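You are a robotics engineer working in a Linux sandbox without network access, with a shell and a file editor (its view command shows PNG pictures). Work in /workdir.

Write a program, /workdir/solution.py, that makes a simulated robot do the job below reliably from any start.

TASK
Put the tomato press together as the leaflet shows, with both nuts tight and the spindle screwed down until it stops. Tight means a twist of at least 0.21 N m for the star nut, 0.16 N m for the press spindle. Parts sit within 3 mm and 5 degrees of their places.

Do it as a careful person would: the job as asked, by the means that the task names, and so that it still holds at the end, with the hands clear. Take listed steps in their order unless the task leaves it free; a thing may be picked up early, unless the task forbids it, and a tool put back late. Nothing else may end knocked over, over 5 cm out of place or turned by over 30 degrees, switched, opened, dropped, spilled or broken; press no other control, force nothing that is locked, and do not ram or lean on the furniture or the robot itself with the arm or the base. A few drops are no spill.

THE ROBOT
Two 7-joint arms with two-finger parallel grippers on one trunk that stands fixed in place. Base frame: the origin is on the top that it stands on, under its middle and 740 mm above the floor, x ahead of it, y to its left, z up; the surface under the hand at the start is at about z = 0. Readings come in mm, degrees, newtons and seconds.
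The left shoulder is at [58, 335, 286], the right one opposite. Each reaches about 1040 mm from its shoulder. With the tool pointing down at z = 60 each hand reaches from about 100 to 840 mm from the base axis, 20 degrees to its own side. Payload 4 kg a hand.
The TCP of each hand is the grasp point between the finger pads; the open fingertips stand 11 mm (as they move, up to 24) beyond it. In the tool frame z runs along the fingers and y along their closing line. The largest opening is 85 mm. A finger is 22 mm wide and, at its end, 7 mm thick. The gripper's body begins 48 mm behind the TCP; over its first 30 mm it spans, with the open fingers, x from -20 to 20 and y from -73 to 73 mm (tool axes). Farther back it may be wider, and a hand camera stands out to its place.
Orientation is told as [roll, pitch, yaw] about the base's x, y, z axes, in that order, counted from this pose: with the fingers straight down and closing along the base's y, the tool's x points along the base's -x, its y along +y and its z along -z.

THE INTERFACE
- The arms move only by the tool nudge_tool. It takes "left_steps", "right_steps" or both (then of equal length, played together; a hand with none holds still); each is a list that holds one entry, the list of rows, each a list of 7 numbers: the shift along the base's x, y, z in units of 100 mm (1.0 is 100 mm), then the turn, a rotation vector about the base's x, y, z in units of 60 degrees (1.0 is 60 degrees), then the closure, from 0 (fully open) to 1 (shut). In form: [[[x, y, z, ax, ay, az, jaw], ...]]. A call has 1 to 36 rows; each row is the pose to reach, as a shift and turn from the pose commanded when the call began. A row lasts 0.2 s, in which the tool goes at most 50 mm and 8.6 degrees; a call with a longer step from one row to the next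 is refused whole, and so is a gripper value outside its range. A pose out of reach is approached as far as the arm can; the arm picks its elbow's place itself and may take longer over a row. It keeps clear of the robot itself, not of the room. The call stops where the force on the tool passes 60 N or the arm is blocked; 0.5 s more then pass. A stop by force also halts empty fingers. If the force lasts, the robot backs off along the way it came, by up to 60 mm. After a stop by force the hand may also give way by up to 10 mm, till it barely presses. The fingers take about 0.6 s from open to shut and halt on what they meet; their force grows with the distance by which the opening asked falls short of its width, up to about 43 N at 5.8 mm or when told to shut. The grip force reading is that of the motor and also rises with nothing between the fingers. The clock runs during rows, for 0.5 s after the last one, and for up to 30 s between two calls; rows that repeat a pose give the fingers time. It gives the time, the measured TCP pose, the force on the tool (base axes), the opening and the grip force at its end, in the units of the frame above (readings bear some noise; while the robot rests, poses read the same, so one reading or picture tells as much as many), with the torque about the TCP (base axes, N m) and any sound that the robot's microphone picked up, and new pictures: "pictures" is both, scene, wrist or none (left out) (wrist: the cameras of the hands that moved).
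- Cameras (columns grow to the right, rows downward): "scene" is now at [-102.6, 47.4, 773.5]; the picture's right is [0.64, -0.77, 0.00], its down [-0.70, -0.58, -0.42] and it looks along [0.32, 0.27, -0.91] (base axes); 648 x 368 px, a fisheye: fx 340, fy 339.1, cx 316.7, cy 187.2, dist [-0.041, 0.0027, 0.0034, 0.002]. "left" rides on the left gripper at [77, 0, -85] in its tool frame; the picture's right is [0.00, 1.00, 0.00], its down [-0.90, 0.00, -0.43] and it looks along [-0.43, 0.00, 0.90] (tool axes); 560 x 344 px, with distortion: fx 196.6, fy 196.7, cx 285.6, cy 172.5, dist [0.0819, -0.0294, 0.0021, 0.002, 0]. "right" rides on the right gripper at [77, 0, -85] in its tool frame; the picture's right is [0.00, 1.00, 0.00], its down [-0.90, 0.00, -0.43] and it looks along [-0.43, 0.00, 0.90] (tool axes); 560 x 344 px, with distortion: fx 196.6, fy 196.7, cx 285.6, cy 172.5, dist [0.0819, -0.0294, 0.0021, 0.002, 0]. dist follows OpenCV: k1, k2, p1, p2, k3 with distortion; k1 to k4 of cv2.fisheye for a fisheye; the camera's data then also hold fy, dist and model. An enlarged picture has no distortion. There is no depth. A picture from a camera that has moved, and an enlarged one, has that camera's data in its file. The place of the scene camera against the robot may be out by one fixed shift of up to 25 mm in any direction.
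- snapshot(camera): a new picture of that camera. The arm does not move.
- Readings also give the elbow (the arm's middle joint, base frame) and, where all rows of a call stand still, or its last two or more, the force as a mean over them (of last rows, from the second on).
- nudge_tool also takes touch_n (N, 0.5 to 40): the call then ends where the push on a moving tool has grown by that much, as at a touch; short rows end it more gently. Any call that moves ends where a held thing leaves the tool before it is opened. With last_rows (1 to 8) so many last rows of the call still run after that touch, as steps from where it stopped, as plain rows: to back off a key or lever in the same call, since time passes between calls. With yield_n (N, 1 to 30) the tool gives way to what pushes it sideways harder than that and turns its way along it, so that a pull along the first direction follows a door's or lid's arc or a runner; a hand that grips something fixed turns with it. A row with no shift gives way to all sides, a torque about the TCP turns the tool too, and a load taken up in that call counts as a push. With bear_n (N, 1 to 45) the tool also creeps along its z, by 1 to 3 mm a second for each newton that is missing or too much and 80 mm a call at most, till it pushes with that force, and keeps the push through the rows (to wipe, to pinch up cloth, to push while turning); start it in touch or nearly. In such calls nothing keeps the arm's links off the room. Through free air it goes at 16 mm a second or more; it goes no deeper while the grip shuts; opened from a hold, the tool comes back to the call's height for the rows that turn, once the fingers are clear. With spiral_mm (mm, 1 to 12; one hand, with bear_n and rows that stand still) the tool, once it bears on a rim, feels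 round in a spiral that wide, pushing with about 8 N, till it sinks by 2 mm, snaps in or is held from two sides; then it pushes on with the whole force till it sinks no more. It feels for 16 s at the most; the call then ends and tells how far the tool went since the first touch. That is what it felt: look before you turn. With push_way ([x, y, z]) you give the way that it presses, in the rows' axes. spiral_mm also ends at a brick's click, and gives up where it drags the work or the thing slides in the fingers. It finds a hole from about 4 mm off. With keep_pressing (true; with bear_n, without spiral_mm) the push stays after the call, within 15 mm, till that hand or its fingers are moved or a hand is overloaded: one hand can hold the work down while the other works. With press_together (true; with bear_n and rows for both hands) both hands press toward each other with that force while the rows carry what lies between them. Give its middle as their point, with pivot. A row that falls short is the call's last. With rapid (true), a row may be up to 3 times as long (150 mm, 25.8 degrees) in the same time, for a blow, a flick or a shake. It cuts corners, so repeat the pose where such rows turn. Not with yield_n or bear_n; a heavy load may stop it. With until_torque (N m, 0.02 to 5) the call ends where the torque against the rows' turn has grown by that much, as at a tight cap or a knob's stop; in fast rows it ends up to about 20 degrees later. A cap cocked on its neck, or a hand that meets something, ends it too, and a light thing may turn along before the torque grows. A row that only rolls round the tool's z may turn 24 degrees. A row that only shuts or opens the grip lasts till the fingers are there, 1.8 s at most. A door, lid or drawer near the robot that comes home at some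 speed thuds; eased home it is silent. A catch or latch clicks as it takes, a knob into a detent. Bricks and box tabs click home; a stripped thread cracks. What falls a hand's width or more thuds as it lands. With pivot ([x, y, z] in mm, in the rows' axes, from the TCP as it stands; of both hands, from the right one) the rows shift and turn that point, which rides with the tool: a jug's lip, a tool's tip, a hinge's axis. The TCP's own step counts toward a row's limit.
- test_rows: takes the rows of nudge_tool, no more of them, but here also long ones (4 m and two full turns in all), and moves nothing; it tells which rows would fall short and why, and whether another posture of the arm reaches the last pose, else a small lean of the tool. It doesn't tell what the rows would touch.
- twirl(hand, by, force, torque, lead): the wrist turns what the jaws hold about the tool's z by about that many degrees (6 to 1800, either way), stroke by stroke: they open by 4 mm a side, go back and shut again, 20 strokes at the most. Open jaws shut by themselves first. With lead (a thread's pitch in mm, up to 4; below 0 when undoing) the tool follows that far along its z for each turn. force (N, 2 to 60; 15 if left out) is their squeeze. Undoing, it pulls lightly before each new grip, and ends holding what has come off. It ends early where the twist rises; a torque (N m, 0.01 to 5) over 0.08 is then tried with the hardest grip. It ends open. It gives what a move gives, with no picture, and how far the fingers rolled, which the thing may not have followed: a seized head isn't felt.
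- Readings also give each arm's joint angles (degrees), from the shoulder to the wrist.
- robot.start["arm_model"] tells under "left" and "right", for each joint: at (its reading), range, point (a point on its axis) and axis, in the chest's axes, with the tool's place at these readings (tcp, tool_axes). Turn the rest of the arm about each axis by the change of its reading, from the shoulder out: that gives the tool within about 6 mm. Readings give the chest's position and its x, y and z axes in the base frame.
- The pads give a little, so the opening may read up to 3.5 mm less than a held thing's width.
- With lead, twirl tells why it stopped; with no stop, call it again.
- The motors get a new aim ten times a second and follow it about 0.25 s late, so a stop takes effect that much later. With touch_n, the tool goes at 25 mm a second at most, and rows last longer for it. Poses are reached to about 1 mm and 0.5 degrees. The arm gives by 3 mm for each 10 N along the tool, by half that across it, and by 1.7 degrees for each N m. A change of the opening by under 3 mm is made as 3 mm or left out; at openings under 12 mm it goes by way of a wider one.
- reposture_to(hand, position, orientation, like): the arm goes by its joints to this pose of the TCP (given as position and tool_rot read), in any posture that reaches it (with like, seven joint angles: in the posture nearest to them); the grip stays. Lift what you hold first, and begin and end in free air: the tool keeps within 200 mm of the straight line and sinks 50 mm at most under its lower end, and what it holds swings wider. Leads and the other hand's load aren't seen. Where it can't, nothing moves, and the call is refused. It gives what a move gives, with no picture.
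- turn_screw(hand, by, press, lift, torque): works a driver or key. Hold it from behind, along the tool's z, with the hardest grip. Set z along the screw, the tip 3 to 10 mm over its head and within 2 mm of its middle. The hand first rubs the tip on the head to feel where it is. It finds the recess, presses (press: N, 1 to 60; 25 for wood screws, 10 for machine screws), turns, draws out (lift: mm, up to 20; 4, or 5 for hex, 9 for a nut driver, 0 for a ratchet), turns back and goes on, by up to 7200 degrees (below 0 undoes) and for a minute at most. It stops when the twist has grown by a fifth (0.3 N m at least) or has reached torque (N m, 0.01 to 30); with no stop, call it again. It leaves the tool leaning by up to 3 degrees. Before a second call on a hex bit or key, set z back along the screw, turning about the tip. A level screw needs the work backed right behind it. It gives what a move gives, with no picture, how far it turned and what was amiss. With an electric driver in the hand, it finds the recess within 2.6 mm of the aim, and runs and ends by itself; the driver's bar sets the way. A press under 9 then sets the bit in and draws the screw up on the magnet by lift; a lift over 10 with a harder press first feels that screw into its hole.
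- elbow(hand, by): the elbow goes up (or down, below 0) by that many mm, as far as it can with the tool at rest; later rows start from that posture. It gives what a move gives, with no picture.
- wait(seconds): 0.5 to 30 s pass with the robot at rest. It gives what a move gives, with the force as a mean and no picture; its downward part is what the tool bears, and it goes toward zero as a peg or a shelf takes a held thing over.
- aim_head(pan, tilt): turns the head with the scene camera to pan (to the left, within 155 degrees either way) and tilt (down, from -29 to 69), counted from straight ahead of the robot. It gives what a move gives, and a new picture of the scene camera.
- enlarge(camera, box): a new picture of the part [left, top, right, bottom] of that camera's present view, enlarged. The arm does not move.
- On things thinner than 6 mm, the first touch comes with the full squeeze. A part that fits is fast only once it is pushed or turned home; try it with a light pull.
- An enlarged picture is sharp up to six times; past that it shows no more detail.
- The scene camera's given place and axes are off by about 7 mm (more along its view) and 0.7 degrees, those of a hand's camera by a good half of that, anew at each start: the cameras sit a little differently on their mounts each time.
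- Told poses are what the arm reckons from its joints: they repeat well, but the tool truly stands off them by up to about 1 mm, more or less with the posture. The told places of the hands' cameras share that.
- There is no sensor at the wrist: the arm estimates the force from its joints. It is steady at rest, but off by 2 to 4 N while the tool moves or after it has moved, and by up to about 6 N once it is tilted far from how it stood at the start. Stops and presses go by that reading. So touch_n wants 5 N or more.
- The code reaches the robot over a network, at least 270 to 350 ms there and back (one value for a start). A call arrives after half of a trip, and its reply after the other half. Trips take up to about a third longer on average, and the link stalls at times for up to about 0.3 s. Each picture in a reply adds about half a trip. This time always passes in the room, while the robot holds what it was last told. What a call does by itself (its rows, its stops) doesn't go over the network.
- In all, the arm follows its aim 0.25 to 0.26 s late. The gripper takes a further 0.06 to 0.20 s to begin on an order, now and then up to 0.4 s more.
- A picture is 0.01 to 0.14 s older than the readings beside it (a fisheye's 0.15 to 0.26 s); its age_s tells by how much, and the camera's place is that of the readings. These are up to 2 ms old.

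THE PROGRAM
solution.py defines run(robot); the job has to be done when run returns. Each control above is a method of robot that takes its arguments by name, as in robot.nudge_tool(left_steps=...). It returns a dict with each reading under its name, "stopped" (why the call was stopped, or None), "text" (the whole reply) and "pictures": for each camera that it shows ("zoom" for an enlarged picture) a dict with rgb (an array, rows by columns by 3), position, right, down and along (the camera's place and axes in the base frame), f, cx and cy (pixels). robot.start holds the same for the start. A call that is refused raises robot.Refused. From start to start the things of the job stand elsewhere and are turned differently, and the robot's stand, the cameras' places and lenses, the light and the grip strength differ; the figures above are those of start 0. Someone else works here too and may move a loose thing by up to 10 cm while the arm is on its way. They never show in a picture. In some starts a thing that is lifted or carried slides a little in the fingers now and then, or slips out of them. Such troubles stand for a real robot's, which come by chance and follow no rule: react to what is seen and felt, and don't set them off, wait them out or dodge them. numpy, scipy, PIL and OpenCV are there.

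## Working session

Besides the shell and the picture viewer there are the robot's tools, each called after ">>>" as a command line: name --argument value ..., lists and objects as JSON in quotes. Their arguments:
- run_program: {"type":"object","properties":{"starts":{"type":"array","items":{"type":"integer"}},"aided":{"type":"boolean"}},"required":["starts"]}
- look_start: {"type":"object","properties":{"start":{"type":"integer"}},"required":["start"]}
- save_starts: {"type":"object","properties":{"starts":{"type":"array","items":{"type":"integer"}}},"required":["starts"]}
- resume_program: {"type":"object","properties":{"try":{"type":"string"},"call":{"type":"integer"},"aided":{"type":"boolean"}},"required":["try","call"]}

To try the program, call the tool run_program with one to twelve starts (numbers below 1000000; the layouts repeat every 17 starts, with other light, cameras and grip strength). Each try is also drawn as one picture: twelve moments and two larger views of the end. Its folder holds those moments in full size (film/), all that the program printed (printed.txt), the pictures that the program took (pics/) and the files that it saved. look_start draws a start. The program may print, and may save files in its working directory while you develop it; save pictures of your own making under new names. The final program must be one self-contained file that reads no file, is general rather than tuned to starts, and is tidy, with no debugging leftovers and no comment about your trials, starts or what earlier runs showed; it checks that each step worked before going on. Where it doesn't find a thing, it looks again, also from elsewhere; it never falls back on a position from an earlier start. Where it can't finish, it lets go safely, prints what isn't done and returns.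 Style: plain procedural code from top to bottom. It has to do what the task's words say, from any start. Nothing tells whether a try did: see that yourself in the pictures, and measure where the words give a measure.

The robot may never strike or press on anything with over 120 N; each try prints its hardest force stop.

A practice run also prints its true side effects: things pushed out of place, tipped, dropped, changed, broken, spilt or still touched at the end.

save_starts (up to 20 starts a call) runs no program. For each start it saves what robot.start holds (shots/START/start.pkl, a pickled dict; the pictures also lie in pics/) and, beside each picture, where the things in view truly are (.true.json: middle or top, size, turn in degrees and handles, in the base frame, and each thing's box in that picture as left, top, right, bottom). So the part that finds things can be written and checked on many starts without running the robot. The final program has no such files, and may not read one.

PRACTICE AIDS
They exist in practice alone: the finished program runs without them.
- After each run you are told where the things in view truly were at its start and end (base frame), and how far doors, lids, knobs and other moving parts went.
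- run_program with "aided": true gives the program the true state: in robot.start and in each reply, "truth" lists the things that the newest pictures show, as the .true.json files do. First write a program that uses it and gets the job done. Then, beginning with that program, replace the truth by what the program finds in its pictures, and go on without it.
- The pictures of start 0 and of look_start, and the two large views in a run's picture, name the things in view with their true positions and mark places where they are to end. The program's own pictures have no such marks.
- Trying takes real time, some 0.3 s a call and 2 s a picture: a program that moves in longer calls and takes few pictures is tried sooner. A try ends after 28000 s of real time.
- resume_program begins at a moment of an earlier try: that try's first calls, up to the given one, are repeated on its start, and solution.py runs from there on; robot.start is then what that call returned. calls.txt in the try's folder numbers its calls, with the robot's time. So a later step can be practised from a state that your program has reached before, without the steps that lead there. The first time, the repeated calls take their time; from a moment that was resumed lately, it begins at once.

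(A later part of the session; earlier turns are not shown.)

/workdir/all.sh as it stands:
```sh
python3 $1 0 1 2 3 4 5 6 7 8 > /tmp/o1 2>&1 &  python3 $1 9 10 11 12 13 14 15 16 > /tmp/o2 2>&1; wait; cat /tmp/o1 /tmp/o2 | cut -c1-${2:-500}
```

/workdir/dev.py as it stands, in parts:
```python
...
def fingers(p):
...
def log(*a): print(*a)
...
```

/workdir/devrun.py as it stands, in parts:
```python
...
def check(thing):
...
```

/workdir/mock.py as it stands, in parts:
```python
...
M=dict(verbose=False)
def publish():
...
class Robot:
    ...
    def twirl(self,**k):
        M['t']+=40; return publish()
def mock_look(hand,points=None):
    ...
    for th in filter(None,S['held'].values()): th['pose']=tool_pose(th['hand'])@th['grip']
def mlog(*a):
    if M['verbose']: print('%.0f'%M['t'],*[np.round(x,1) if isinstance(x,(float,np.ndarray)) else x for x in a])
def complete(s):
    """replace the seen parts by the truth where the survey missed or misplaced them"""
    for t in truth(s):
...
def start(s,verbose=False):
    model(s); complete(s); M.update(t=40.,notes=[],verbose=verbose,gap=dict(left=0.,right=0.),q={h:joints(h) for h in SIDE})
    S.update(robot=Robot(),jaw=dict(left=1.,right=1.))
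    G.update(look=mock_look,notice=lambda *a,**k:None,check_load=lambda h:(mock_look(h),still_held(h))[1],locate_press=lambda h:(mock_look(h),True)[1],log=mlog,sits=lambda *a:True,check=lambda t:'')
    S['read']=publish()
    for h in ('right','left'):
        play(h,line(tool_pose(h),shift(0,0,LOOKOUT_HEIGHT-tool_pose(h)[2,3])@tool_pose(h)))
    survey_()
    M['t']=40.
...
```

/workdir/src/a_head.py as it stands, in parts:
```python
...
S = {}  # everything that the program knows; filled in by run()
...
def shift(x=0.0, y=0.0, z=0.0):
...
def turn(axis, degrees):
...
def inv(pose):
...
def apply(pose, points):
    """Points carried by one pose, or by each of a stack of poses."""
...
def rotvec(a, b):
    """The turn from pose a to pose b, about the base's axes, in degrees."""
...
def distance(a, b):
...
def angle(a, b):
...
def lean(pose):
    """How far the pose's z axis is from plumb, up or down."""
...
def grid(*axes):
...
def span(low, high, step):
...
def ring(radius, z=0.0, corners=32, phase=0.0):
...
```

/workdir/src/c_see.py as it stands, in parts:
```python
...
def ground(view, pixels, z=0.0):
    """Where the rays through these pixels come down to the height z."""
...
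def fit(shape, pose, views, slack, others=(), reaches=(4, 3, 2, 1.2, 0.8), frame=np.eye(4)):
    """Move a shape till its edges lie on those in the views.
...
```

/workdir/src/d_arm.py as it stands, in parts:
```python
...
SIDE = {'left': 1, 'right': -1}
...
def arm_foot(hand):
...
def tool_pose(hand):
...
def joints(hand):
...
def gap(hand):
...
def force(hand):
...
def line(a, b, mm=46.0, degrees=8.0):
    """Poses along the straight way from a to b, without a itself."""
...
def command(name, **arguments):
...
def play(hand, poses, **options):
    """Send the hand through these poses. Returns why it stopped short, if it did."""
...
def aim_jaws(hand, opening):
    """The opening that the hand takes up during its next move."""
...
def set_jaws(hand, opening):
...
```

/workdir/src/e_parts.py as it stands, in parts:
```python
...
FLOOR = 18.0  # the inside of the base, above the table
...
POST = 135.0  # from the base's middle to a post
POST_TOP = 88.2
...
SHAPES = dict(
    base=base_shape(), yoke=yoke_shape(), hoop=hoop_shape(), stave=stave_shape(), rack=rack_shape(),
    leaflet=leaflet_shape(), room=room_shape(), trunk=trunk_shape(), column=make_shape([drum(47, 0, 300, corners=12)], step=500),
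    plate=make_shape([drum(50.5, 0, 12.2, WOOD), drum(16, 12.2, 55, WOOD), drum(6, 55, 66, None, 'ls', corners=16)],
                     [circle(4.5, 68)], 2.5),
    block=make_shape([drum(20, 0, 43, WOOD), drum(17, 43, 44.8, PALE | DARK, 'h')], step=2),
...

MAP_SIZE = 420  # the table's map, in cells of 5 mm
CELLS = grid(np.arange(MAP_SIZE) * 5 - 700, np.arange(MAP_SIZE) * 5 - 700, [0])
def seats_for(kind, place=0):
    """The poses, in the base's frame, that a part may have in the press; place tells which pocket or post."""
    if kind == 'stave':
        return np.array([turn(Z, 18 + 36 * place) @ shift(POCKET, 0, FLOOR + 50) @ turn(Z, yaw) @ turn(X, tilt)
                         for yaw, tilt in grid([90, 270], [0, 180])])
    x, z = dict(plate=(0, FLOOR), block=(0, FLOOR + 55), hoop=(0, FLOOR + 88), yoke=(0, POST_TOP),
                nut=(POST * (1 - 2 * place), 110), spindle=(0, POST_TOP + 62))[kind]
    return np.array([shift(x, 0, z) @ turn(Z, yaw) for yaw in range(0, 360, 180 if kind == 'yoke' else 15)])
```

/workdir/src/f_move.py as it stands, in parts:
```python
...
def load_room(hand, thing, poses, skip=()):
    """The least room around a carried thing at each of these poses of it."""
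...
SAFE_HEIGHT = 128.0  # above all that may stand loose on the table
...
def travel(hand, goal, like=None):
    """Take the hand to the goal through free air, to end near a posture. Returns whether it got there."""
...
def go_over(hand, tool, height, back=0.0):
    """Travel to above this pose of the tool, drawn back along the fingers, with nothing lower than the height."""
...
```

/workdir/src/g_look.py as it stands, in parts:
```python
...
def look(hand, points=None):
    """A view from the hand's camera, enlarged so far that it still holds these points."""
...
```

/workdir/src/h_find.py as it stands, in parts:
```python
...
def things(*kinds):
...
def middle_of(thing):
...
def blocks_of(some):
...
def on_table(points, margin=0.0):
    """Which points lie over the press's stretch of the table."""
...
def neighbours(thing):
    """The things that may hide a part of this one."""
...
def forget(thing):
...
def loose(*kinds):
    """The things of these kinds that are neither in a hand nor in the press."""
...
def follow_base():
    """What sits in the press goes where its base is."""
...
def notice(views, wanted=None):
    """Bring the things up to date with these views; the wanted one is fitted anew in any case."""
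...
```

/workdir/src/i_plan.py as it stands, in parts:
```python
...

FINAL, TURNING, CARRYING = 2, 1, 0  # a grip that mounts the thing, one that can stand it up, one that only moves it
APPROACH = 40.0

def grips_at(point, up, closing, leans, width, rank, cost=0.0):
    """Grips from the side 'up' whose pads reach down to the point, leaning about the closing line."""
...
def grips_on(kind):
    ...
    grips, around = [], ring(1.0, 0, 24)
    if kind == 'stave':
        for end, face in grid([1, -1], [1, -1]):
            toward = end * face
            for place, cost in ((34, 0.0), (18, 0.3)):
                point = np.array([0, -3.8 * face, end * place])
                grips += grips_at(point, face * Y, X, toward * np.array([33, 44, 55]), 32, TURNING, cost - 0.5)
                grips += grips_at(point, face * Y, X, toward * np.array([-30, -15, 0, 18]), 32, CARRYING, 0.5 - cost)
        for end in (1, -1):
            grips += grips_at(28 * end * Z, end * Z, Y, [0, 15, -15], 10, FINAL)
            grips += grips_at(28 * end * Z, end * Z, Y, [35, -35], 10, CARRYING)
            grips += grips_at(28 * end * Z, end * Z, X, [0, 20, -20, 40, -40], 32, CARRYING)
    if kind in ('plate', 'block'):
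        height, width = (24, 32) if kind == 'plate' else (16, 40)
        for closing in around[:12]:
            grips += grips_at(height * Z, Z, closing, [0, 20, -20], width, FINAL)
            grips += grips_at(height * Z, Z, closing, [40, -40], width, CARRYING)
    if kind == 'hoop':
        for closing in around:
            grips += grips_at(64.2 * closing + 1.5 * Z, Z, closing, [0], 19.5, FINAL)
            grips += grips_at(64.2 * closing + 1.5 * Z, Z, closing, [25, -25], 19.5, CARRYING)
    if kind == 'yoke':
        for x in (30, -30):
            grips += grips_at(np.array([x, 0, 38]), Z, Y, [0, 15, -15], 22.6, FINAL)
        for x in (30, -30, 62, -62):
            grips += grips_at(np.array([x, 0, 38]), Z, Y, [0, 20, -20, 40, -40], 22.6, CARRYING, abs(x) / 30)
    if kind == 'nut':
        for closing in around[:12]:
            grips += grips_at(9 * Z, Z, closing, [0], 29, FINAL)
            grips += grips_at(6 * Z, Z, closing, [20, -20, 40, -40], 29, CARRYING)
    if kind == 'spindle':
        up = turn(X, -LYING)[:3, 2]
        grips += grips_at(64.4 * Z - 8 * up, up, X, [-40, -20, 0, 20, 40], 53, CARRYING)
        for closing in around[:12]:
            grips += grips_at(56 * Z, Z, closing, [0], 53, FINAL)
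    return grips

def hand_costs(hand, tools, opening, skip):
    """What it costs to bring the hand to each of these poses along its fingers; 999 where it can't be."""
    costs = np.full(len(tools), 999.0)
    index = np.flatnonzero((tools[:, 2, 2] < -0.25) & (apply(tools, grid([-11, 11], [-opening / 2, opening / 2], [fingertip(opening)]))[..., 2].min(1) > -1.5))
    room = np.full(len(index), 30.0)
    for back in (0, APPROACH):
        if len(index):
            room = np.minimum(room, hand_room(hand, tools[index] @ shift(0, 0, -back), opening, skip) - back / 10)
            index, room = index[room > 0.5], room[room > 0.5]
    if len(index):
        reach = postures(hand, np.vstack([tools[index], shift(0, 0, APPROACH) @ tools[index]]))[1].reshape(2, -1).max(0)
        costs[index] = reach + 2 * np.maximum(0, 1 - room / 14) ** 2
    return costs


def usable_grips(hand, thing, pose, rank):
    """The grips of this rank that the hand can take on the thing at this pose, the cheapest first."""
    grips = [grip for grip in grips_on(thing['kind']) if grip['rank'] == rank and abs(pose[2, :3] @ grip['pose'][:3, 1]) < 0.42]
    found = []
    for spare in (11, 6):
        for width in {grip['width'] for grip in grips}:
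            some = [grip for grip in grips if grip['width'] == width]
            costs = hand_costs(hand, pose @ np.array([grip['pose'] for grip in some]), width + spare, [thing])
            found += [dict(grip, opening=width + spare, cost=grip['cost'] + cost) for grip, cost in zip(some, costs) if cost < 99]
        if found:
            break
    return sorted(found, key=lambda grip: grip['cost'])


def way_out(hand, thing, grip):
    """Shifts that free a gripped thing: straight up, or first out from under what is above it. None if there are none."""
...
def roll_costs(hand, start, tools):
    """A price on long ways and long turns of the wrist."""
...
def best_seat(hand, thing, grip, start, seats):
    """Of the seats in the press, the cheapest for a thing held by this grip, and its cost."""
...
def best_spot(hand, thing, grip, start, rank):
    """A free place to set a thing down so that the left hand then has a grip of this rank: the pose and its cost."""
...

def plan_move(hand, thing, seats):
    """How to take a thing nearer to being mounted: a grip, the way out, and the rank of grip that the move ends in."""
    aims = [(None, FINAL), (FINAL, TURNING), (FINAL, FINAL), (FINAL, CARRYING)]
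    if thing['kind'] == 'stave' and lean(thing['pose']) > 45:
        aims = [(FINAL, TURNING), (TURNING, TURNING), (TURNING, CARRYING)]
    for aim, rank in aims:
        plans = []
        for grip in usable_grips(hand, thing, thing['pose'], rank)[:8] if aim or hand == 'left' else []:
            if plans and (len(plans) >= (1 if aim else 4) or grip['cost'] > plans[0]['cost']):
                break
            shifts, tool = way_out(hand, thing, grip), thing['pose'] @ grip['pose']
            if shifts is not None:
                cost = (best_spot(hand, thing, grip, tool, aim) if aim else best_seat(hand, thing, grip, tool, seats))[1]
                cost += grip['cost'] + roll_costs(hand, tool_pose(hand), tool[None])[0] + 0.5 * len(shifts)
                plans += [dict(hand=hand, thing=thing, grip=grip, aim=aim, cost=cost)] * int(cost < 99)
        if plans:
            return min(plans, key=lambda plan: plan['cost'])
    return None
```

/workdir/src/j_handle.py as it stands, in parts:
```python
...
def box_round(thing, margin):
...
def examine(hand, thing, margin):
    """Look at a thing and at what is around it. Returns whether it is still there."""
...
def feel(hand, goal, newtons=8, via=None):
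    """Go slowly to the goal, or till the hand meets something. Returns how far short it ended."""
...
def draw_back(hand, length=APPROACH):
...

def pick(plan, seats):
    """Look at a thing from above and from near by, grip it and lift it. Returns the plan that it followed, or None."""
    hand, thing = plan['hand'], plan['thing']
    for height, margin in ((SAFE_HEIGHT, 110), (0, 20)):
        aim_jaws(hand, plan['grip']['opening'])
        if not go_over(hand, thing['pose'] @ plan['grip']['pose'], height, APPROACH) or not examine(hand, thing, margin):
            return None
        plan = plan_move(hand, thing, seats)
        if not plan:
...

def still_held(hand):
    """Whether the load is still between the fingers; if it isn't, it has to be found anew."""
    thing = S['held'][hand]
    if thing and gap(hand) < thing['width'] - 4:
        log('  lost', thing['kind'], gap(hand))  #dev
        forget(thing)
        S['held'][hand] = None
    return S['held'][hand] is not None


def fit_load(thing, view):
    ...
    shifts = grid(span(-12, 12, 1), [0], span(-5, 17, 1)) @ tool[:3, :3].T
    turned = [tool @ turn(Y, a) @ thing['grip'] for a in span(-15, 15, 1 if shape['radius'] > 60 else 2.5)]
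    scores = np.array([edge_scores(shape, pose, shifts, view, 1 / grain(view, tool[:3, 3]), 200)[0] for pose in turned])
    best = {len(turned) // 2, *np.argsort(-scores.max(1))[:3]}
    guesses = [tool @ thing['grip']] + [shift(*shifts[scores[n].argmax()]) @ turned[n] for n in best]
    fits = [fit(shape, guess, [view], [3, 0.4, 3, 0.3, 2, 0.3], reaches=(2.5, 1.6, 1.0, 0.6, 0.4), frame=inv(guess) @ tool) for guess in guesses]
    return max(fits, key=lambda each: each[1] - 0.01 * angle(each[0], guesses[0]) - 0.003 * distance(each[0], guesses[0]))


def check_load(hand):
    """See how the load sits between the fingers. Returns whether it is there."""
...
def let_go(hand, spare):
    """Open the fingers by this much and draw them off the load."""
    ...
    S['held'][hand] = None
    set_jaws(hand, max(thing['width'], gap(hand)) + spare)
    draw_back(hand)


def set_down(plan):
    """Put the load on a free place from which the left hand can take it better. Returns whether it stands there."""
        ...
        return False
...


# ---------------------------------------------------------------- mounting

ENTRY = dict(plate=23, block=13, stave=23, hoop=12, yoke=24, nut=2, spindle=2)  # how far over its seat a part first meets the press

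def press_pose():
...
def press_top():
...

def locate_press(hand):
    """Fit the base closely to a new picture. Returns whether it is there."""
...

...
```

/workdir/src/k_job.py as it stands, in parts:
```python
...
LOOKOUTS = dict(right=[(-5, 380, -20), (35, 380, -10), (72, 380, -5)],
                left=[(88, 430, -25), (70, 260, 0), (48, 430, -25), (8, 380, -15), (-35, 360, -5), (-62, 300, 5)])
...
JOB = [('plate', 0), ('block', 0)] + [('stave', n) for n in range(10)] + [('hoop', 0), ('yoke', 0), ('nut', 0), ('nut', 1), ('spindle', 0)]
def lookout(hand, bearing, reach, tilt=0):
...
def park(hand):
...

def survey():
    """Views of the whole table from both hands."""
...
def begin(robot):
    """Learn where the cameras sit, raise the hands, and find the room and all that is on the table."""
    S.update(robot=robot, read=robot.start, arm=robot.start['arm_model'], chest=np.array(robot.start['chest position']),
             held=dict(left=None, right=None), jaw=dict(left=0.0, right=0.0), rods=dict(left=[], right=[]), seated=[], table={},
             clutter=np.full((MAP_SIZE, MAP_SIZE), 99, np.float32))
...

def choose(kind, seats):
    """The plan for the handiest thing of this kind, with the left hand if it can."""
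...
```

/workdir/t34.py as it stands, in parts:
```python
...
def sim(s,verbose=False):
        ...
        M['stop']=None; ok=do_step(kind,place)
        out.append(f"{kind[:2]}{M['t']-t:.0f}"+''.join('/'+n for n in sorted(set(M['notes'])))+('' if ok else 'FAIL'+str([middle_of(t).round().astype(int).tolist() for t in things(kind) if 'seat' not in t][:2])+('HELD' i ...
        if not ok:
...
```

View /workdir/pics/b.png

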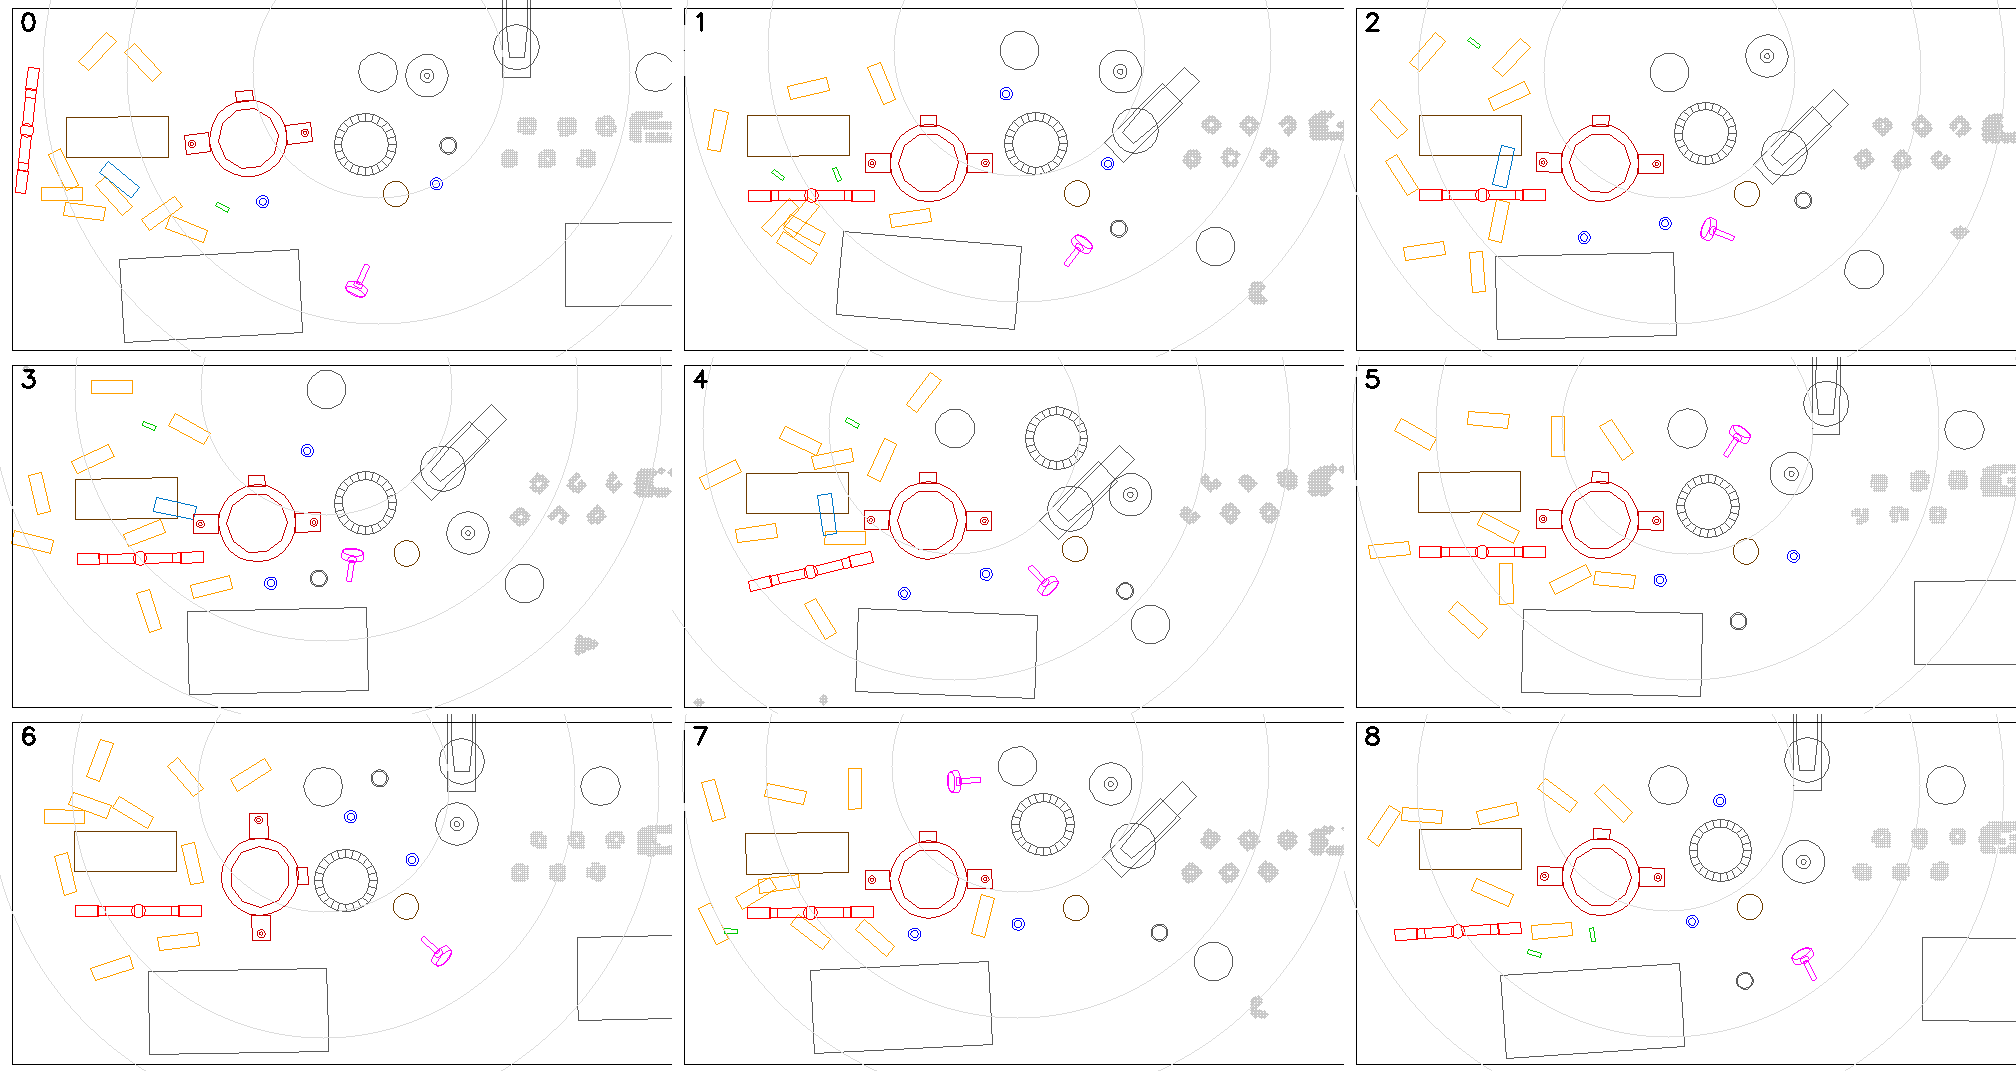

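View /workdir/pics/a.png

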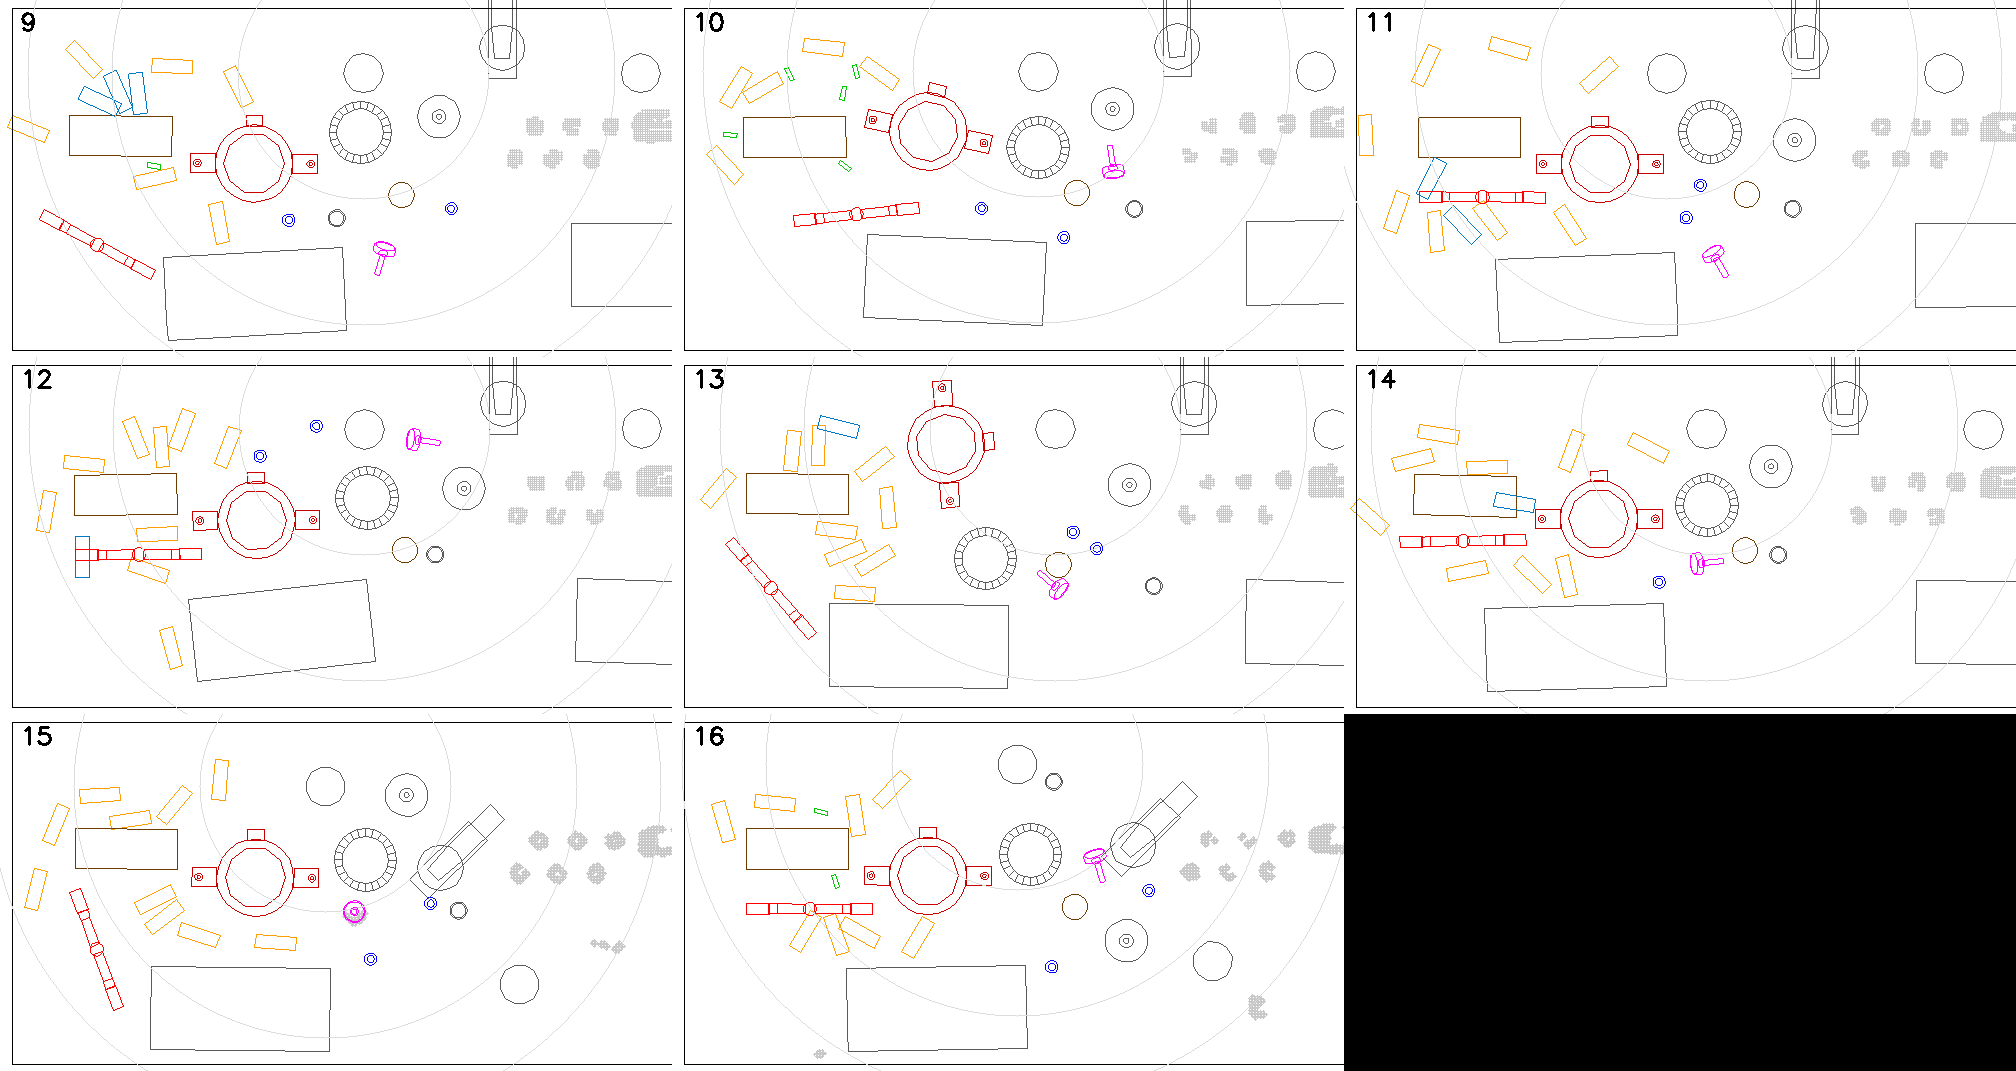

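```bash
cd /workdir && cp -r src src_ctx3 && python3 - <<'E'
import re
def sub(f,a,b,n=1):
    s=open(f).read(); assert s.count(a)>=1,(f,a); open(f,'w').write(s.replace(a,b) if n==0 else s.replace(a,b,n))
P='src/i_plan.py'
sub(P,"""FINAL, TURNING, CARRYING = 2, 1, 0  # a grip that mounts the thing, one that can stand it up, one that only moves it
""","""# a grip may mount a thing, stand it up, only carry it, or only press on it to drag it
FINAL, TURNING, CARRYING, DRAGGING = 1, 2, 3, 4
""")
sub(P,"""        for end in (1, -1):
            grips += grips_at(28 * end * Z, end * Z, Y, [0, 15, -15], 10, FINAL)
""","""        for end in (1, -1):
            for place, closing, width in ((0, Z, 36), (0, X, 2), (25, Z, 2), (-25, Z, 2), (25, X, 2), (-25, X, 2)):
                grips += grips_at(np.array([0, 6 * end, place]), end * Y, closing, [0, 25, -25, 45, -45], width, DRAGGING, abs(place) / 25 - width / 60)
            grips += grips_at(28 * end * Z, end * Z, Y, [0, 15, -15], 10, FINAL)
""")
sub(P,"""            grips += grips_at(np.array([x, 0, 38]), Z, Y, [0, 20, -20, 40, -40], 22.6, CARRYING, abs(x) / 30)
""","""            level = grips_at(np.array([x, 0, 38]), Z, Y, [0, 20, -20, 40, -40], 22.6, CARRYING, abs(x) / 30)
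            grips += level + [dict(grip, pose=shift(0, 0, 48) @ turn(X, a) @ shift(0, 0, -48) @ grip['pose'], width=26, cost=grip['cost'] + abs(a) / 6)
                              for grip in level for a in (12, -12, 21, -21)]
""")
sub(P,"grips += grips_at(9 * Z, Z, closing, [0], 29, FINAL)","grips += grips_at(9 * Z, Z, closing, [0], 29, FINAL) + grips_at(9 * Z, Z, closing, [4, -4], 29, FINAL, 1.5)")
sub(P,"64.2 * closing + 1.5 * Z","64.7 * closing + 4 * Z",0)
sub(P,"""        costs[index] = reach + 2 * np.maximum(0, 1 - room / 14) ** 2
""","""        costs[index] = reach + 2 * np.maximum(0, 1 - room / 14) ** 2
    for tool in S['shunned']:
        costs += 3 * np.exp(-(distance(tools, tool) / 70) ** 2 - (angle(tools, tool) / 35) ** 2)
""")
sub(P,"    for spare in (11, 6):","    for spare in (0,) if rank == DRAGGING else (11, 6):")
s=open(P).read()
s=s[:s.index('def plan_move')]+'''def plan_move(hand, thing, seats):
    """How to take a thing nearer to these seats, or with none just elsewhere: a grip, and the rank of grip that the move ends in."""
    aims = [(None, FINAL)] * (hand == 'left' and seats is not None) + [(FINAL, TURNING), (FINAL, FINAL), (FINAL, CARRYING)]
    if thing['kind'] == 'stave' and lean(thing['pose']) > 45:
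        aims = [(FINAL, TURNING), (TURNING, TURNING), (TURNING, CARRYING)]
    for aim, rank in aims:
        plans = []
        for grip in usable_grips(hand, thing, thing['pose'], rank)[:36]:
            if plans and (len(plans) >= (1 if aim else 4) or grip['cost'] > plans[0]['cost']):
                break
            shifts, tool = way_out(hand, thing, grip), thing['pose'] @ grip['pose']
            if shifts is not None:
                cost = (best_spot(hand, thing, grip, tool, aim) if aim else best_seat(hand, thing, grip, tool, seats))[1]
                cost += grip['cost'] + roll_costs(hand, tool_pose(hand), tool[None])[0] + 0.5 * len(shifts)
                plans += [dict(hand=hand, thing=thing, grip=grip, aim=aim, seats=seats, cost=cost)] * int(cost < 99)
        if plans:
            return min(plans, key=lambda plan: plan['cost'])
    return None


def plan_drag(hand, thing, seats):
    """How to drag a lying stave to where the fingers have room beside it."""
    pose = thing['pose']
    grips = usable_grips(hand, thing, pose, DRAGGING)[:6]
    if not grips:
        return None
    slides = np.vstack([ring(length, 0, 16) for length in (20, 40, 70, 110)])
    paths = np.array([[shift(*part * slide) @ pose for part in span(0, 1, 1 / 12)] for slide in slides])
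    room = load_room(hand, thing, paths.reshape(-1, 4, 4)).reshape(len(slides), -1)
    farther = np.linalg.norm(paths[:, -1, :2, 3] - arm_foot(hand), axis=1) - np.linalg.norm(pose[:2, 3] - arm_foot(hand))
    costs = farther / 50 + np.linalg.norm(slides, axis=1) / 60 - room[:, -1] / 10
    free = np.flatnonzero((room.min(1) > min(room[0, 0], 3) - 1) & on_table(paths[:, -1, :3, 3], 45))
    plans = []
    for n in sorted(free, key=lambda n: costs[n]):
        grip = next((grip for grip in grips if hand_costs(hand, paths[n, ::3] @ grip['pose'], grip['opening'], [thing]).max() < 99), None)
        if grip:
            then = usable_grips(hand, thing, paths[n, -1], TURNING) or usable_grips(hand, thing, paths[n, -1], CARRYING)
            cost = costs[n] + grip['cost'] + (then[0]['cost'] + (then[0]['rank'] == CARRYING) if then else 9)
            plans.append(dict(hand=hand, thing=thing, grip=grip, aim=DRAGGING, seats=seats, slide=slides[n], cost=cost))
    return min(plans, key=lambda plan: plan['cost'], default=None)


def plan_clearing(hand, thing, seats):
    """How to take away another part that keeps the hand from this one."""
    for other in neighbours(thing):
        if other['kind'] in PARTS and other['kind'] != thing['kind'] and 'seat' not in other:
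            forget(other)
            helps = plan_move(hand, thing, seats)
            S['things'].append(other)
            plan = helps and plan_move(hand, other, None)
            if plan:
                return plan
    return None
'''
open(P,'w').write(s)
sub('src/e_parts.py',"MAP_SIZE = 420","PARTS = ('plate', 'block', 'stave', 'hoop', 'yoke', 'nut', 'spindle')\n\nMAP_SIZE = 420")
sub('src/e_parts.py',"block=(0, FLOOR + 55)","block=(0, FLOOR + 57)")
sub('src/e_parts.py',"nut=(POST * (1 - 2 * place), 110)","nut=(POST * (1 - 2 * place), 109)")

H='src/j_handle.py'
s=open(H).read()
a=s.index('def pick('); b=s.index('def still_held')
s=s[:a]+'''def approach(plan):
    """Look at a thing from above and from near by, and end with the hand before it. Returns the plan as it is then, or None."""
    hand, thing = plan['hand'], plan['thing']
    for height, margin in ((SAFE_HEIGHT, 110), (0, 20), (0, None)):
        tool = thing['pose'] @ plan['grip']['pose']
        near = tool @ shift(0, 0, -APPROACH)
        aim_jaws(hand, plan['grip']['opening'])
        if (distance(tool_pose(hand), near) > 6 or angle(tool_pose(hand), near) > 6) and not go_over(hand, tool, height, APPROACH):
            S['shunned'].append(tool)
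            return None
        if margin:
            if not examine(hand, thing, margin):
                return None
            plan = plan_move(hand, thing, plan['seats']) or plan['aim'] == DRAGGING and plan_drag(hand, thing, plan['seats'])
            if not plan:
                return None
    return plan


def drag(plan):
    """Press the fingertips on a thing and draw it over the table."""
    hand, thing = plan['hand'], plan['thing']
    tool = thing['pose'] @ plan['grip']['pose']
    log(' drag', middle_of(thing), plan['slide'], 'lean', lean(tool), 'open', plan['grip']['opening'], check(thing))  #dev
    if feel(hand, shift(0, 0, -1) @ tool, via=tool @ shift(0, 0, 6 - APPROACH)) < 4:
        start = tool_pose(hand)
        play(hand, [start] * 4 + line(start, shift(*plan['slide']) @ start, 6), bear_n=9, push_way=[0, 0, -1])
        log('  dragged', (tool_pose(hand) - start)[:3, 3], force(hand), S['read']['stopped'])  #dev
        thing.update(pose=shift(*(tool_pose(hand) - start)[:2, 3]) @ thing['pose'], blur=3.0)
    S['shunned'].append(tool)
    draw_back(hand)
    examine(hand, thing, 80)


def pick(plan):
    """Grip a thing and lift it. Returns whether the hand holds it."""
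    hand, thing, grip = plan['hand'], plan['thing'], plan['grip']
    tool, shifts = thing['pose'] @ grip['pose'], way_out(hand, thing, grip)
    log(' pick', thing['kind'], hand, middle_of(thing), 'aim', plan['aim'], 'lean', lean(tool), 'open', grip['opening'], check(thing))  #dev
    if feel(hand, tool, via=tool @ shift(0, 0, 6 - APPROACH)) < 3:
        set_jaws(hand, 0)
        log('  gap', gap(hand), force(hand), (tool_pose(hand) - tool)[:3, 3])  #dev
        if -5 < gap(hand) - grip['width'] < 3:
            thing.update(hand=hand, grip=inv(grip['pose']), width=gap(hand), origin=thing['pose'])
            S['held'][hand] = thing
            corners = [tool_pose(hand)] + [shift(*step) @ tool for step in shifts]
            play(hand, [pose for a, b in zip(corners[:-1], corners[1:]) for pose in line(a, b, 14)])
            log('  lifted', gap(hand), force(hand), S['read']['left_wrist_torque'])  #dev
            return still_held(hand)
        set_jaws(hand, max(grip['opening'], gap(hand) + 6))
    S['shunned'].append(tool)
    draw_back(hand)
    return False


'''+s[b:]
a=s.index('def set_down('); b=s.index('# ---------------------------------------------------------------- mounting')
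s=s[:a]+'''def lower(hand, pose):
    """Set the load down at this pose, if the way there is clear and the place is still free."""
    thing = S['held'][hand]
    for height in (SAFE_HEIGHT, 18):
        if not go_over(hand, pose @ inv(thing['grip']), height):
            S['shunned'].append(pose @ inv(thing['grip']))
            return
        if not check_load(hand):
            return
        if height == SAFE_HEIGHT:
            notice([look(hand)])
            if pose is not thing['origin'] and load_room(hand, thing, pose[None])[0] < 5:
                return
    tool = pose @ inv(thing['grip'])
    play(hand, line(tool_pose(hand), shift(0, 0, 8) @ tool, 10))
    feel(hand, shift(0, 0, -1.5) @ tool, 6)
    if still_held(hand):
        let_go(hand, 12)
        thing['pose'] = pose


def set_down(plan):
    """Put the load on a free place from which the left hand can take it better, or else back where it was."""
    hand, thing = plan['hand'], plan['thing']
    for attempt in range(6):
        if still_held(hand):
            pose = best_spot(hand, thing, dict(plan['grip'], pose=inv(thing['grip'])), tool_pose(hand), plan['aim'] or FINAL)[0]
            lower(hand, thing['origin'] if pose is None or attempt == 5 else pose)


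'''+s[b:]
a=s.index('def locate_press(')
s=s[:a]+'''def locate_press(hand, seat):
    """Fit the base closely to a new picture that shows this seat, too. Returns whether it is where it was thought."""
    base = things('base')[0]
    marks = np.vstack([ring(95, 32, 12), grid([-POST - 12, POST + 12], [0], [14, 112]), seat[:3, 3] + grid(*[[-20, 20]] * 3)])
    view = look(hand, apply(base['pose'], marks))
    pose, support = fit(SHAPES['base'], shift(0, 0, -base['pose'][2, 3]) @ base['pose'], [view], [3, 3, 1, 0, 0, 2],
                        blocks_of(neighbours(base)), (5, 3, 2, 1.2, 0.8, 0.6))
    log('  base', (pose - base['pose'])[:3, 3], rotvec(base['pose'], pose), pose[2, 3], 'support', '%.2f' % support, check(dict(base, pose=pose)))  #dev
    if support > 0.45:
        base.update(pose=pose, blur=0.1)
        follow_base()
    else:
        notice([look(hand)], base)
    return support > 0.45


def height_over(hand, seat):
    """How far the load is above its seat."""
    return (inv(press_pose()) @ tool_pose(hand) @ S['held'][hand]['grip'])[2, 3] - seat[2, 3]


def bring_over(hand, seat):
    """Carry the load to just above where it meets the press, by way of two looks at both. Returns whether it is there."""
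    thing = S['held'][hand]
    for _ in range(3):
        tool = press_pose() @ seat @ inv(thing['grip'])
        if not go_over(hand, tool, press_top() + 14):
            S['shunned'].append(tool)
            return False
        if not check_load(hand):
            return False
        if locate_press(hand, seat):
            break
        if not things('base'):
            return False
    else:
        return False
    tool = press_pose() @ seat @ inv(thing['grip'])
    play(hand, line(tool_pose(hand), shift(0, 0, tool_pose(hand)[2, 3] - tool[2, 3]) @ tool, 10))
    return feel(hand, shift(0, 0, ENTRY[thing['kind']] + 7) @ tool) < 3


def push_home(hand, seat):
    """Lower the load onto its seat, feeling round for it if it catches. Returns whether it went all the way."""
    thing = S['held'][hand]
    entry = ENTRY[thing['kind']]
    for attempt in range(3):
        if not check_load(hand) or not locate_press(hand, seat):
            return False
        tool = press_pose() @ seat @ inv(thing['grip'])
        play(hand, line(tool_pose(hand), shift(0, 0, entry + 5) @ tool, 10))
        feel(hand, shift(0, 0, -6) @ tool)
        log('  seat height', height_over(hand, seat))  #dev
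        if height_over(hand, seat) > min(2.5, entry - 1) and still_held(hand):
            play(hand, [tool_pose(hand)] * 3, bear_n=10 + 3 * attempt, spiral_mm=3 + attempt, push_way=[0, 0, -1])
            log('  spiral', S['read']['text'][-300:], (inv(press_pose()) @ tool_pose(hand) @ thing['grip'])[:3, 3] - seat[:3, 3])  #dev
            if height_over(hand, seat) > 2.5:
                feel(hand, shift(0, 0, -6 - height_over(hand, seat)) @ tool_pose(hand))
        if not still_held(hand):
            return False
        if height_over(hand, seat) < 2.5:
            return True
        play(hand, line(tool_pose(hand), shift(0, 0, entry + 7 - height_over(hand, seat)) @ tool_pose(hand), 8))
    return False


def tighten(hand, kind):
    """Screw down what is between the fingers. Returns whether it stopped with the twist that makes it tight."""
    pitch, torque, _ = THREADS[kind]
    for _ in range(6):
        stopped = command('twirl', hand=hand, by=1080, force=20, torque=torque, lead=pitch)['stopped']
        log('  twirl', S['read']['text'][-170:], tool_pose(hand)[:3, 3], joints(hand), S['read']['left_wrist_torque'])  #dev
        if stopped:
            return 'torque asked' in stopped
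    return False


def sits(hand, thing):
    """Whether a new picture shows a part on its seat."""
    view = look(hand, box_round(thing, 15))
    slack = [2, 2, 2, 1, 1, 1] if thing['kind'] in THREADS else [3, 3, 3, 2, 2, 2]
    pose, support = max((fit(SHAPES[thing['kind']], shift(0, 0, up) @ thing['pose'], [view], slack, blocks_of(neighbours(thing)))
                         for up in (0, 4, 8)), key=lambda each: each[1] - 0.01 * distance(each[0], thing['pose']))
    log('  sits', (inv(press_pose()) @ pose)[:3, 3] - thing['seat'][:3, 3], rotvec(thing['pose'], pose), 'support', '%.2f' % support, check(thing))  #dev
    return True


def mount(plan):
    """Put the load on its seat in the press. Returns whether it sits there."""
    hand, thing = plan['hand'], plan['thing']
    seat, cost = best_seat(hand, thing, plan['grip'], tool_pose(hand), plan['seats'])
    if cost > 99 or not bring_over(hand, seat) or not push_home(hand, seat):
        return False
    if thing['kind'] in THREADS:
        thing['tight'] = tighten(hand, thing['kind'])
        seat = shift(0, 0, THREADS[thing['kind']][2] - seat[2, 3]) @ seat
    let_go(hand, 8)
    thing['seat'] = seat
    S['seated'].append(thing)
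    follow_base()
    return sits(hand, thing)
'''
s=s.replace("nut=2, spindle=2)  # how far over its seat a part first meets the press","nut=3, spindle=3)  # how far over its seat a part first meets the press\nTHREADS = dict(nut=(1.25, 0.32, POST_TOP + 12), spindle=(3.0, 0.26, FLOOR + 102))  # pitch, twist (N m) and the height in the end")
s=s.replace("""    turned = [tool @ turn(Y, a) @ thing['grip'] for a in span(-15, 15, 1 if shape['radius'] > 60 else 2.5)]
""","""    free = thing['kind'] != 'nut'  # a nut is too short to show how it leans
    turned = [tool @ turn(Y, a) @ thing['grip'] for a in span(-15 * free, 15 * free, 1 if shape['radius'] > 60 else 2.5)]
""").replace("[3, 0.4, 3, 0.3, 2, 0.3]","[3, 0.4, 3, 0.3, 2 * free, 0.3]")
s=s.replace("set_jaws(hand, max(thing['width'], gap(hand)) + spare)","set_jaws(hand, max(thing['width'] + spare, gap(hand)))")
open(H,'w').write(s)

K='src/k_job.py'
s=open(K).read()
s=s.replace("seated=[], table={},","seated=[], table={}, shunned=[], active='left',")
s=s.replace('''def survey():''','''def use(hand):
    """Get the other arm out of this one's way."""
    if S['active'] != hand:
        park(S['active'])
        S['active'] = hand


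def survey():''')
s=s[:s.index('def choose')]+'''def search(kind):
    """Look over the table again, in more detail, till another thing of this kind shows. Returns whether one did."""
    before = loose(kind)
    for thing in before:
        thing['blur'] = 9.0
    for hand in SIDE:
        for spot in sorted(LOOKOUTS[hand], key=lambda spot: distance(lookout(hand, *spot), tool_pose(hand))):
            use(hand)
            aim_jaws(hand, 0)
            if travel(hand, lookout(hand, *spot)):
                whole = look(hand)
                quarters = [ground(whole, corner + grid([0, 230], [0, 135])) for corner in grid([70, 260], [10, 110])]
                notice([whole] + [look(hand, quarter) for quarter in quarters])
                if any(all(thing is not old for old in before) for thing in loose(kind)):
                    return True
    return False


def choose(kind, seats):
    """The plan for the handiest thing of this kind, with the left hand if it can."""
    order = sorted(loose(kind), key=lambda thing: (lean(thing['pose']) > 45, np.linalg.norm(middle_of(thing)[:2] - arm_foot('left')) - 10 * middle_of(thing)[2]))
    for planner in (plan_move, plan_clearing, plan_drag):
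        for hand in SIDE:
            for thing in order:
                plan = planner(hand, thing, seats)
                if plan:
                    return plan
    return None


def do_step(kind, place):
    """Bring a part of this kind to its place in the press. Returns whether it sits there."""
    S['shunned'], searches = [], 0
    for _ in range(16):
        plan = things('base') and choose(kind, seats_for(kind, place))
        if not plan:
            searches += 1
            if searches > 3:
                return False
            search(kind if things('base') else 'base')
            continue
        use(plan['hand'])
        plan = approach(plan)
        if plan and plan['aim'] == DRAGGING:
            drag(plan)
        elif plan and pick(plan):
            if not plan['aim'] and mount(plan):
                return True
            set_down(plan)
            if S['held'][plan['hand']]:
                return False
    return False


def run(robot):
    begin(robot)
    for kind, place in JOB:
        log('STEP', kind, place)  #dev
        if not do_step(kind, place):
            print('Not done: the %s and what follows it.' % kind)
            break
    park(S['active'])
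'''
open(K,'w').write(s)

sub('mock.py',"S.update(robot=Robot(),jaw=dict(left=1.,right=1.))","S.update(robot=Robot(),jaw=dict(left=1.,right=1.),shunned=[],active='left')")
sub('mock.py',"locate_press=lambda h:(mock_look(h),True)[1]","locate_press=lambda h,s:(mock_look(h),True)[1],search=lambda k:(M['notes'].append('search'),False)[1]")
sub('mock.py',"M['t']+=40; return publish()","M['t']+=40; return dict(publish(),stopped='torque asked')")
sub('mock.py',"def mlog(*a):\n","def mlog(*a):\n    if a[0]==' drag': M['notes'].append('drag')\n    if a[0]==' pick': M['notes'].append(a[1][0]+a[2][0].upper()+str(a[5] or ''))\n")
sub('t34.py',"''.join('/'+n for n in sorted(set(M['notes'])))","('' if M['notes'] in (['sL1','sL'],[kind[0]+'L']) else ''.join('/'+n for n in M['notes']))")
E
time sh all.sh t34.py 600
```

```text
0 cpu 19 t 931 rep 26 pl58/pL1/pL bl32 st31 st64 st58 st56 st21/sL2FAIL[[9, 998, 5], [390, 1030, 5]] st0FAIL[[390, 1030, 5], [354, 959, 5]] st0FAIL[[354, 959, 5], [370, 774, 5]] st0FAIL[[370, 774, 5], [291, 1079, 5]] st85/sL2/sL1/sL st131/drag/drag/drag/sL2/sL1/sL ho54/hL1/hL yo58/yL1/yL nu72 nu65 sp105
1 cpu 10 t 762 rep 21 pl48 bl28 st30 st31 st58 st74/sL2/sL1/sL st0FAIL[[479, 622, 5], [703, 704, 5]] st56 st54/yL1/sL2FAIL[[723, 390, 5], [767, 373, 5]] st0FAIL[[767, 373, 5], [744, 452, 5]] st0FAIL[[744, 452, 5], [602, 330, 5]] st0FAIL[[602, 330, 5]] ho31 yo27 nu94/nL1/nL nu88/nL1/nL sp103
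2 cpu 8 t 979 rep 27 pl52 bl29 st33 st83/sL2/sL1/sL st59 st63 st85/sL2/sL1/sL st62 st54 st60 st59 st61 ho52/hL1/hL yo27 nu69 nu65 sp27/sL1FAIL[[69, -142, 18]]
3 cpu 11 t 1101 rep 15 pl28 bl25 st34 st66 st54 st83/sL2/sL1/sL st55 st75/sL2/sL1/sL st78/sL2/sL1/sL st55 st117/yL1/sL2/sL1/sL st74/drag/sL1/sL ho27 yo30 nu96/nL1/nL nu64 sp101
4 cpu 12 t 1022 rep 44 pl56/pL1/pL bl34 st42 st71 st80/sL2/sL1/sL st79/sL2/sL1/sL st63 st67 st56 st22/sL2FAIL[[532, 646, 5], [323, 636, 5]] st0FAIL[[323, 636, 5], [607, 235, 5]] st66 ho68/hL/hL yo28 nu70 nu65 sp116
5 cpu 8 t 995 rep 30 pl36 bl29 st67 st59 st63 st53 st64 st93/sL2/sL1/sL st54 st77/sL2/sL1/sL st57 st103/yL1/sL2/sL1/sL ho29 yo33 nu71 nu67 sp0FAIL[[95, 219, 18]]
6 cpu 10 t 1104 rep 28 pl28 bl51/bL1/bL st65 st64 st58 st58 st54 st56 st80/sL2/sL1/sL st83/sL2/sL1/sL st67 st83/sL2/sL1/sL ho29 yo27 nu93/nL1/nL nu68/nL/short7/short13 sp100
7 cpu 14 t 988 rep 23 pl48 bl27 st61 st81/sL2/sL1/sL st0FAIL[[589, 280, 5], [331, -57, 5]] st0FAIL[[331, -57, 5], [496, 674, 5]] st79/sL2/sL1/sL st57 st60 st120/yL1/sL2/sL1/sL st50/drag/sL2FAIL[[602, 330, 5], [836, 578, 5]] st71/drag/sL1/sL ho57/hL1/hL yo30 nu71 nu66 sp71
8 cpu 6 t 915 rep 23 pl28 bl30 st27 st27 st60 st53 st78/sL2/sL1/sL st61 st62 st80/sL2/sL1/sL st60 st0/search/search/searchFAIL[] ho27 yo27 nu88/nL1/nL nu68 sp99
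9 cpu 7 t 1027 rep 23 pl30 bl24 st31 st59 st56 st54 st56 st100/sL2/sL2/sL1/sL st56 st73/sL2/sL1/sL st62 st60 ho54/hL1/hL yo38 nu70 nu64 sp99
10 cpu 6 t 677 rep 17 pl31 bl28 st38 st29 st27 st27 st30 st55 st0FAIL[[280, 1076, 5], [96, 1050, 5]] st0FAIL[[96, 1050, 5], [0, 842, 5]] st0FAIL[[0, 842, 5], [96, 986, 5]] st59 ho52/hL1/hL yo26 nu66 nu67 sp102
11 cpu 8 t 1078 rep 16 pl34 bl28 st57 st56 st83/sL2/sL1/sL st55 st57 st87/sL2/sL1/sL st61 st78/sL2/sL1/sL st56 st78/drag/sL1/sL ho48/hL1/hL yo27 nu70 nu65 sp98
12 cpu 8 t 1026 rep 18 pl29 bl32 st65 st60 st56 st57 st67 st83/sL2/sL1/sL st54 st53 st108/yL1/sL2/sL1/sL st60 ho49/hL1/hL yo27 nu87/nL1/nL nu67 sp33/sR1FAIL[[199, 147, 18]]
13 cpu 9 t 1059 rep 22 pl38 bl41 st57 st54 st54 st73/sL2/sL1/sL st56 st72/sL2/sL1/sL st77/sL2/sL1/sL st56 st61 st72/drag/sL1/sL ho26 yo49/yL1/yL nu73 nu79 sp78
14 cpu 9 t 1030 rep 21 pl31 bl28 st61 st59 st59 st82/sL2/sL1/sL st56 st73/sL2/sL1/sL st77/sL2/sL1/sL st80/sL2/sL1/sL st58 st78/drag/sL1/sL ho54/hL1/hL yo27 nu68 nu0/search/search/searchFAIL[] sp99
15 cpu 9 t 1053 rep 28 pl49 bl28 st66 st56 st61 st57 st76/sL2/sL1/sL st74/sL2/sL1/sL st76/sL2/sL1/sL st59 st58 st75/drag/sL1/sL ho27 yo27 nu90/nL1/nL nu67 sp66
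16 cpu 7 t 957 rep 23 pl28 bl74/bL1/bL st32 st28 st59 st61 st85/sL2/sL1/sL st66 st78/sL2/sL1/sL st76/sL2/sL1/sL st82/sL2/sL1/sL st59 ho27 yo26 nu68 nu68 sp0/search/search/searchFAIL[[96, 21, 18]]
real	1m40.569s
user	2m46.019s
sys	0m0.215s
```

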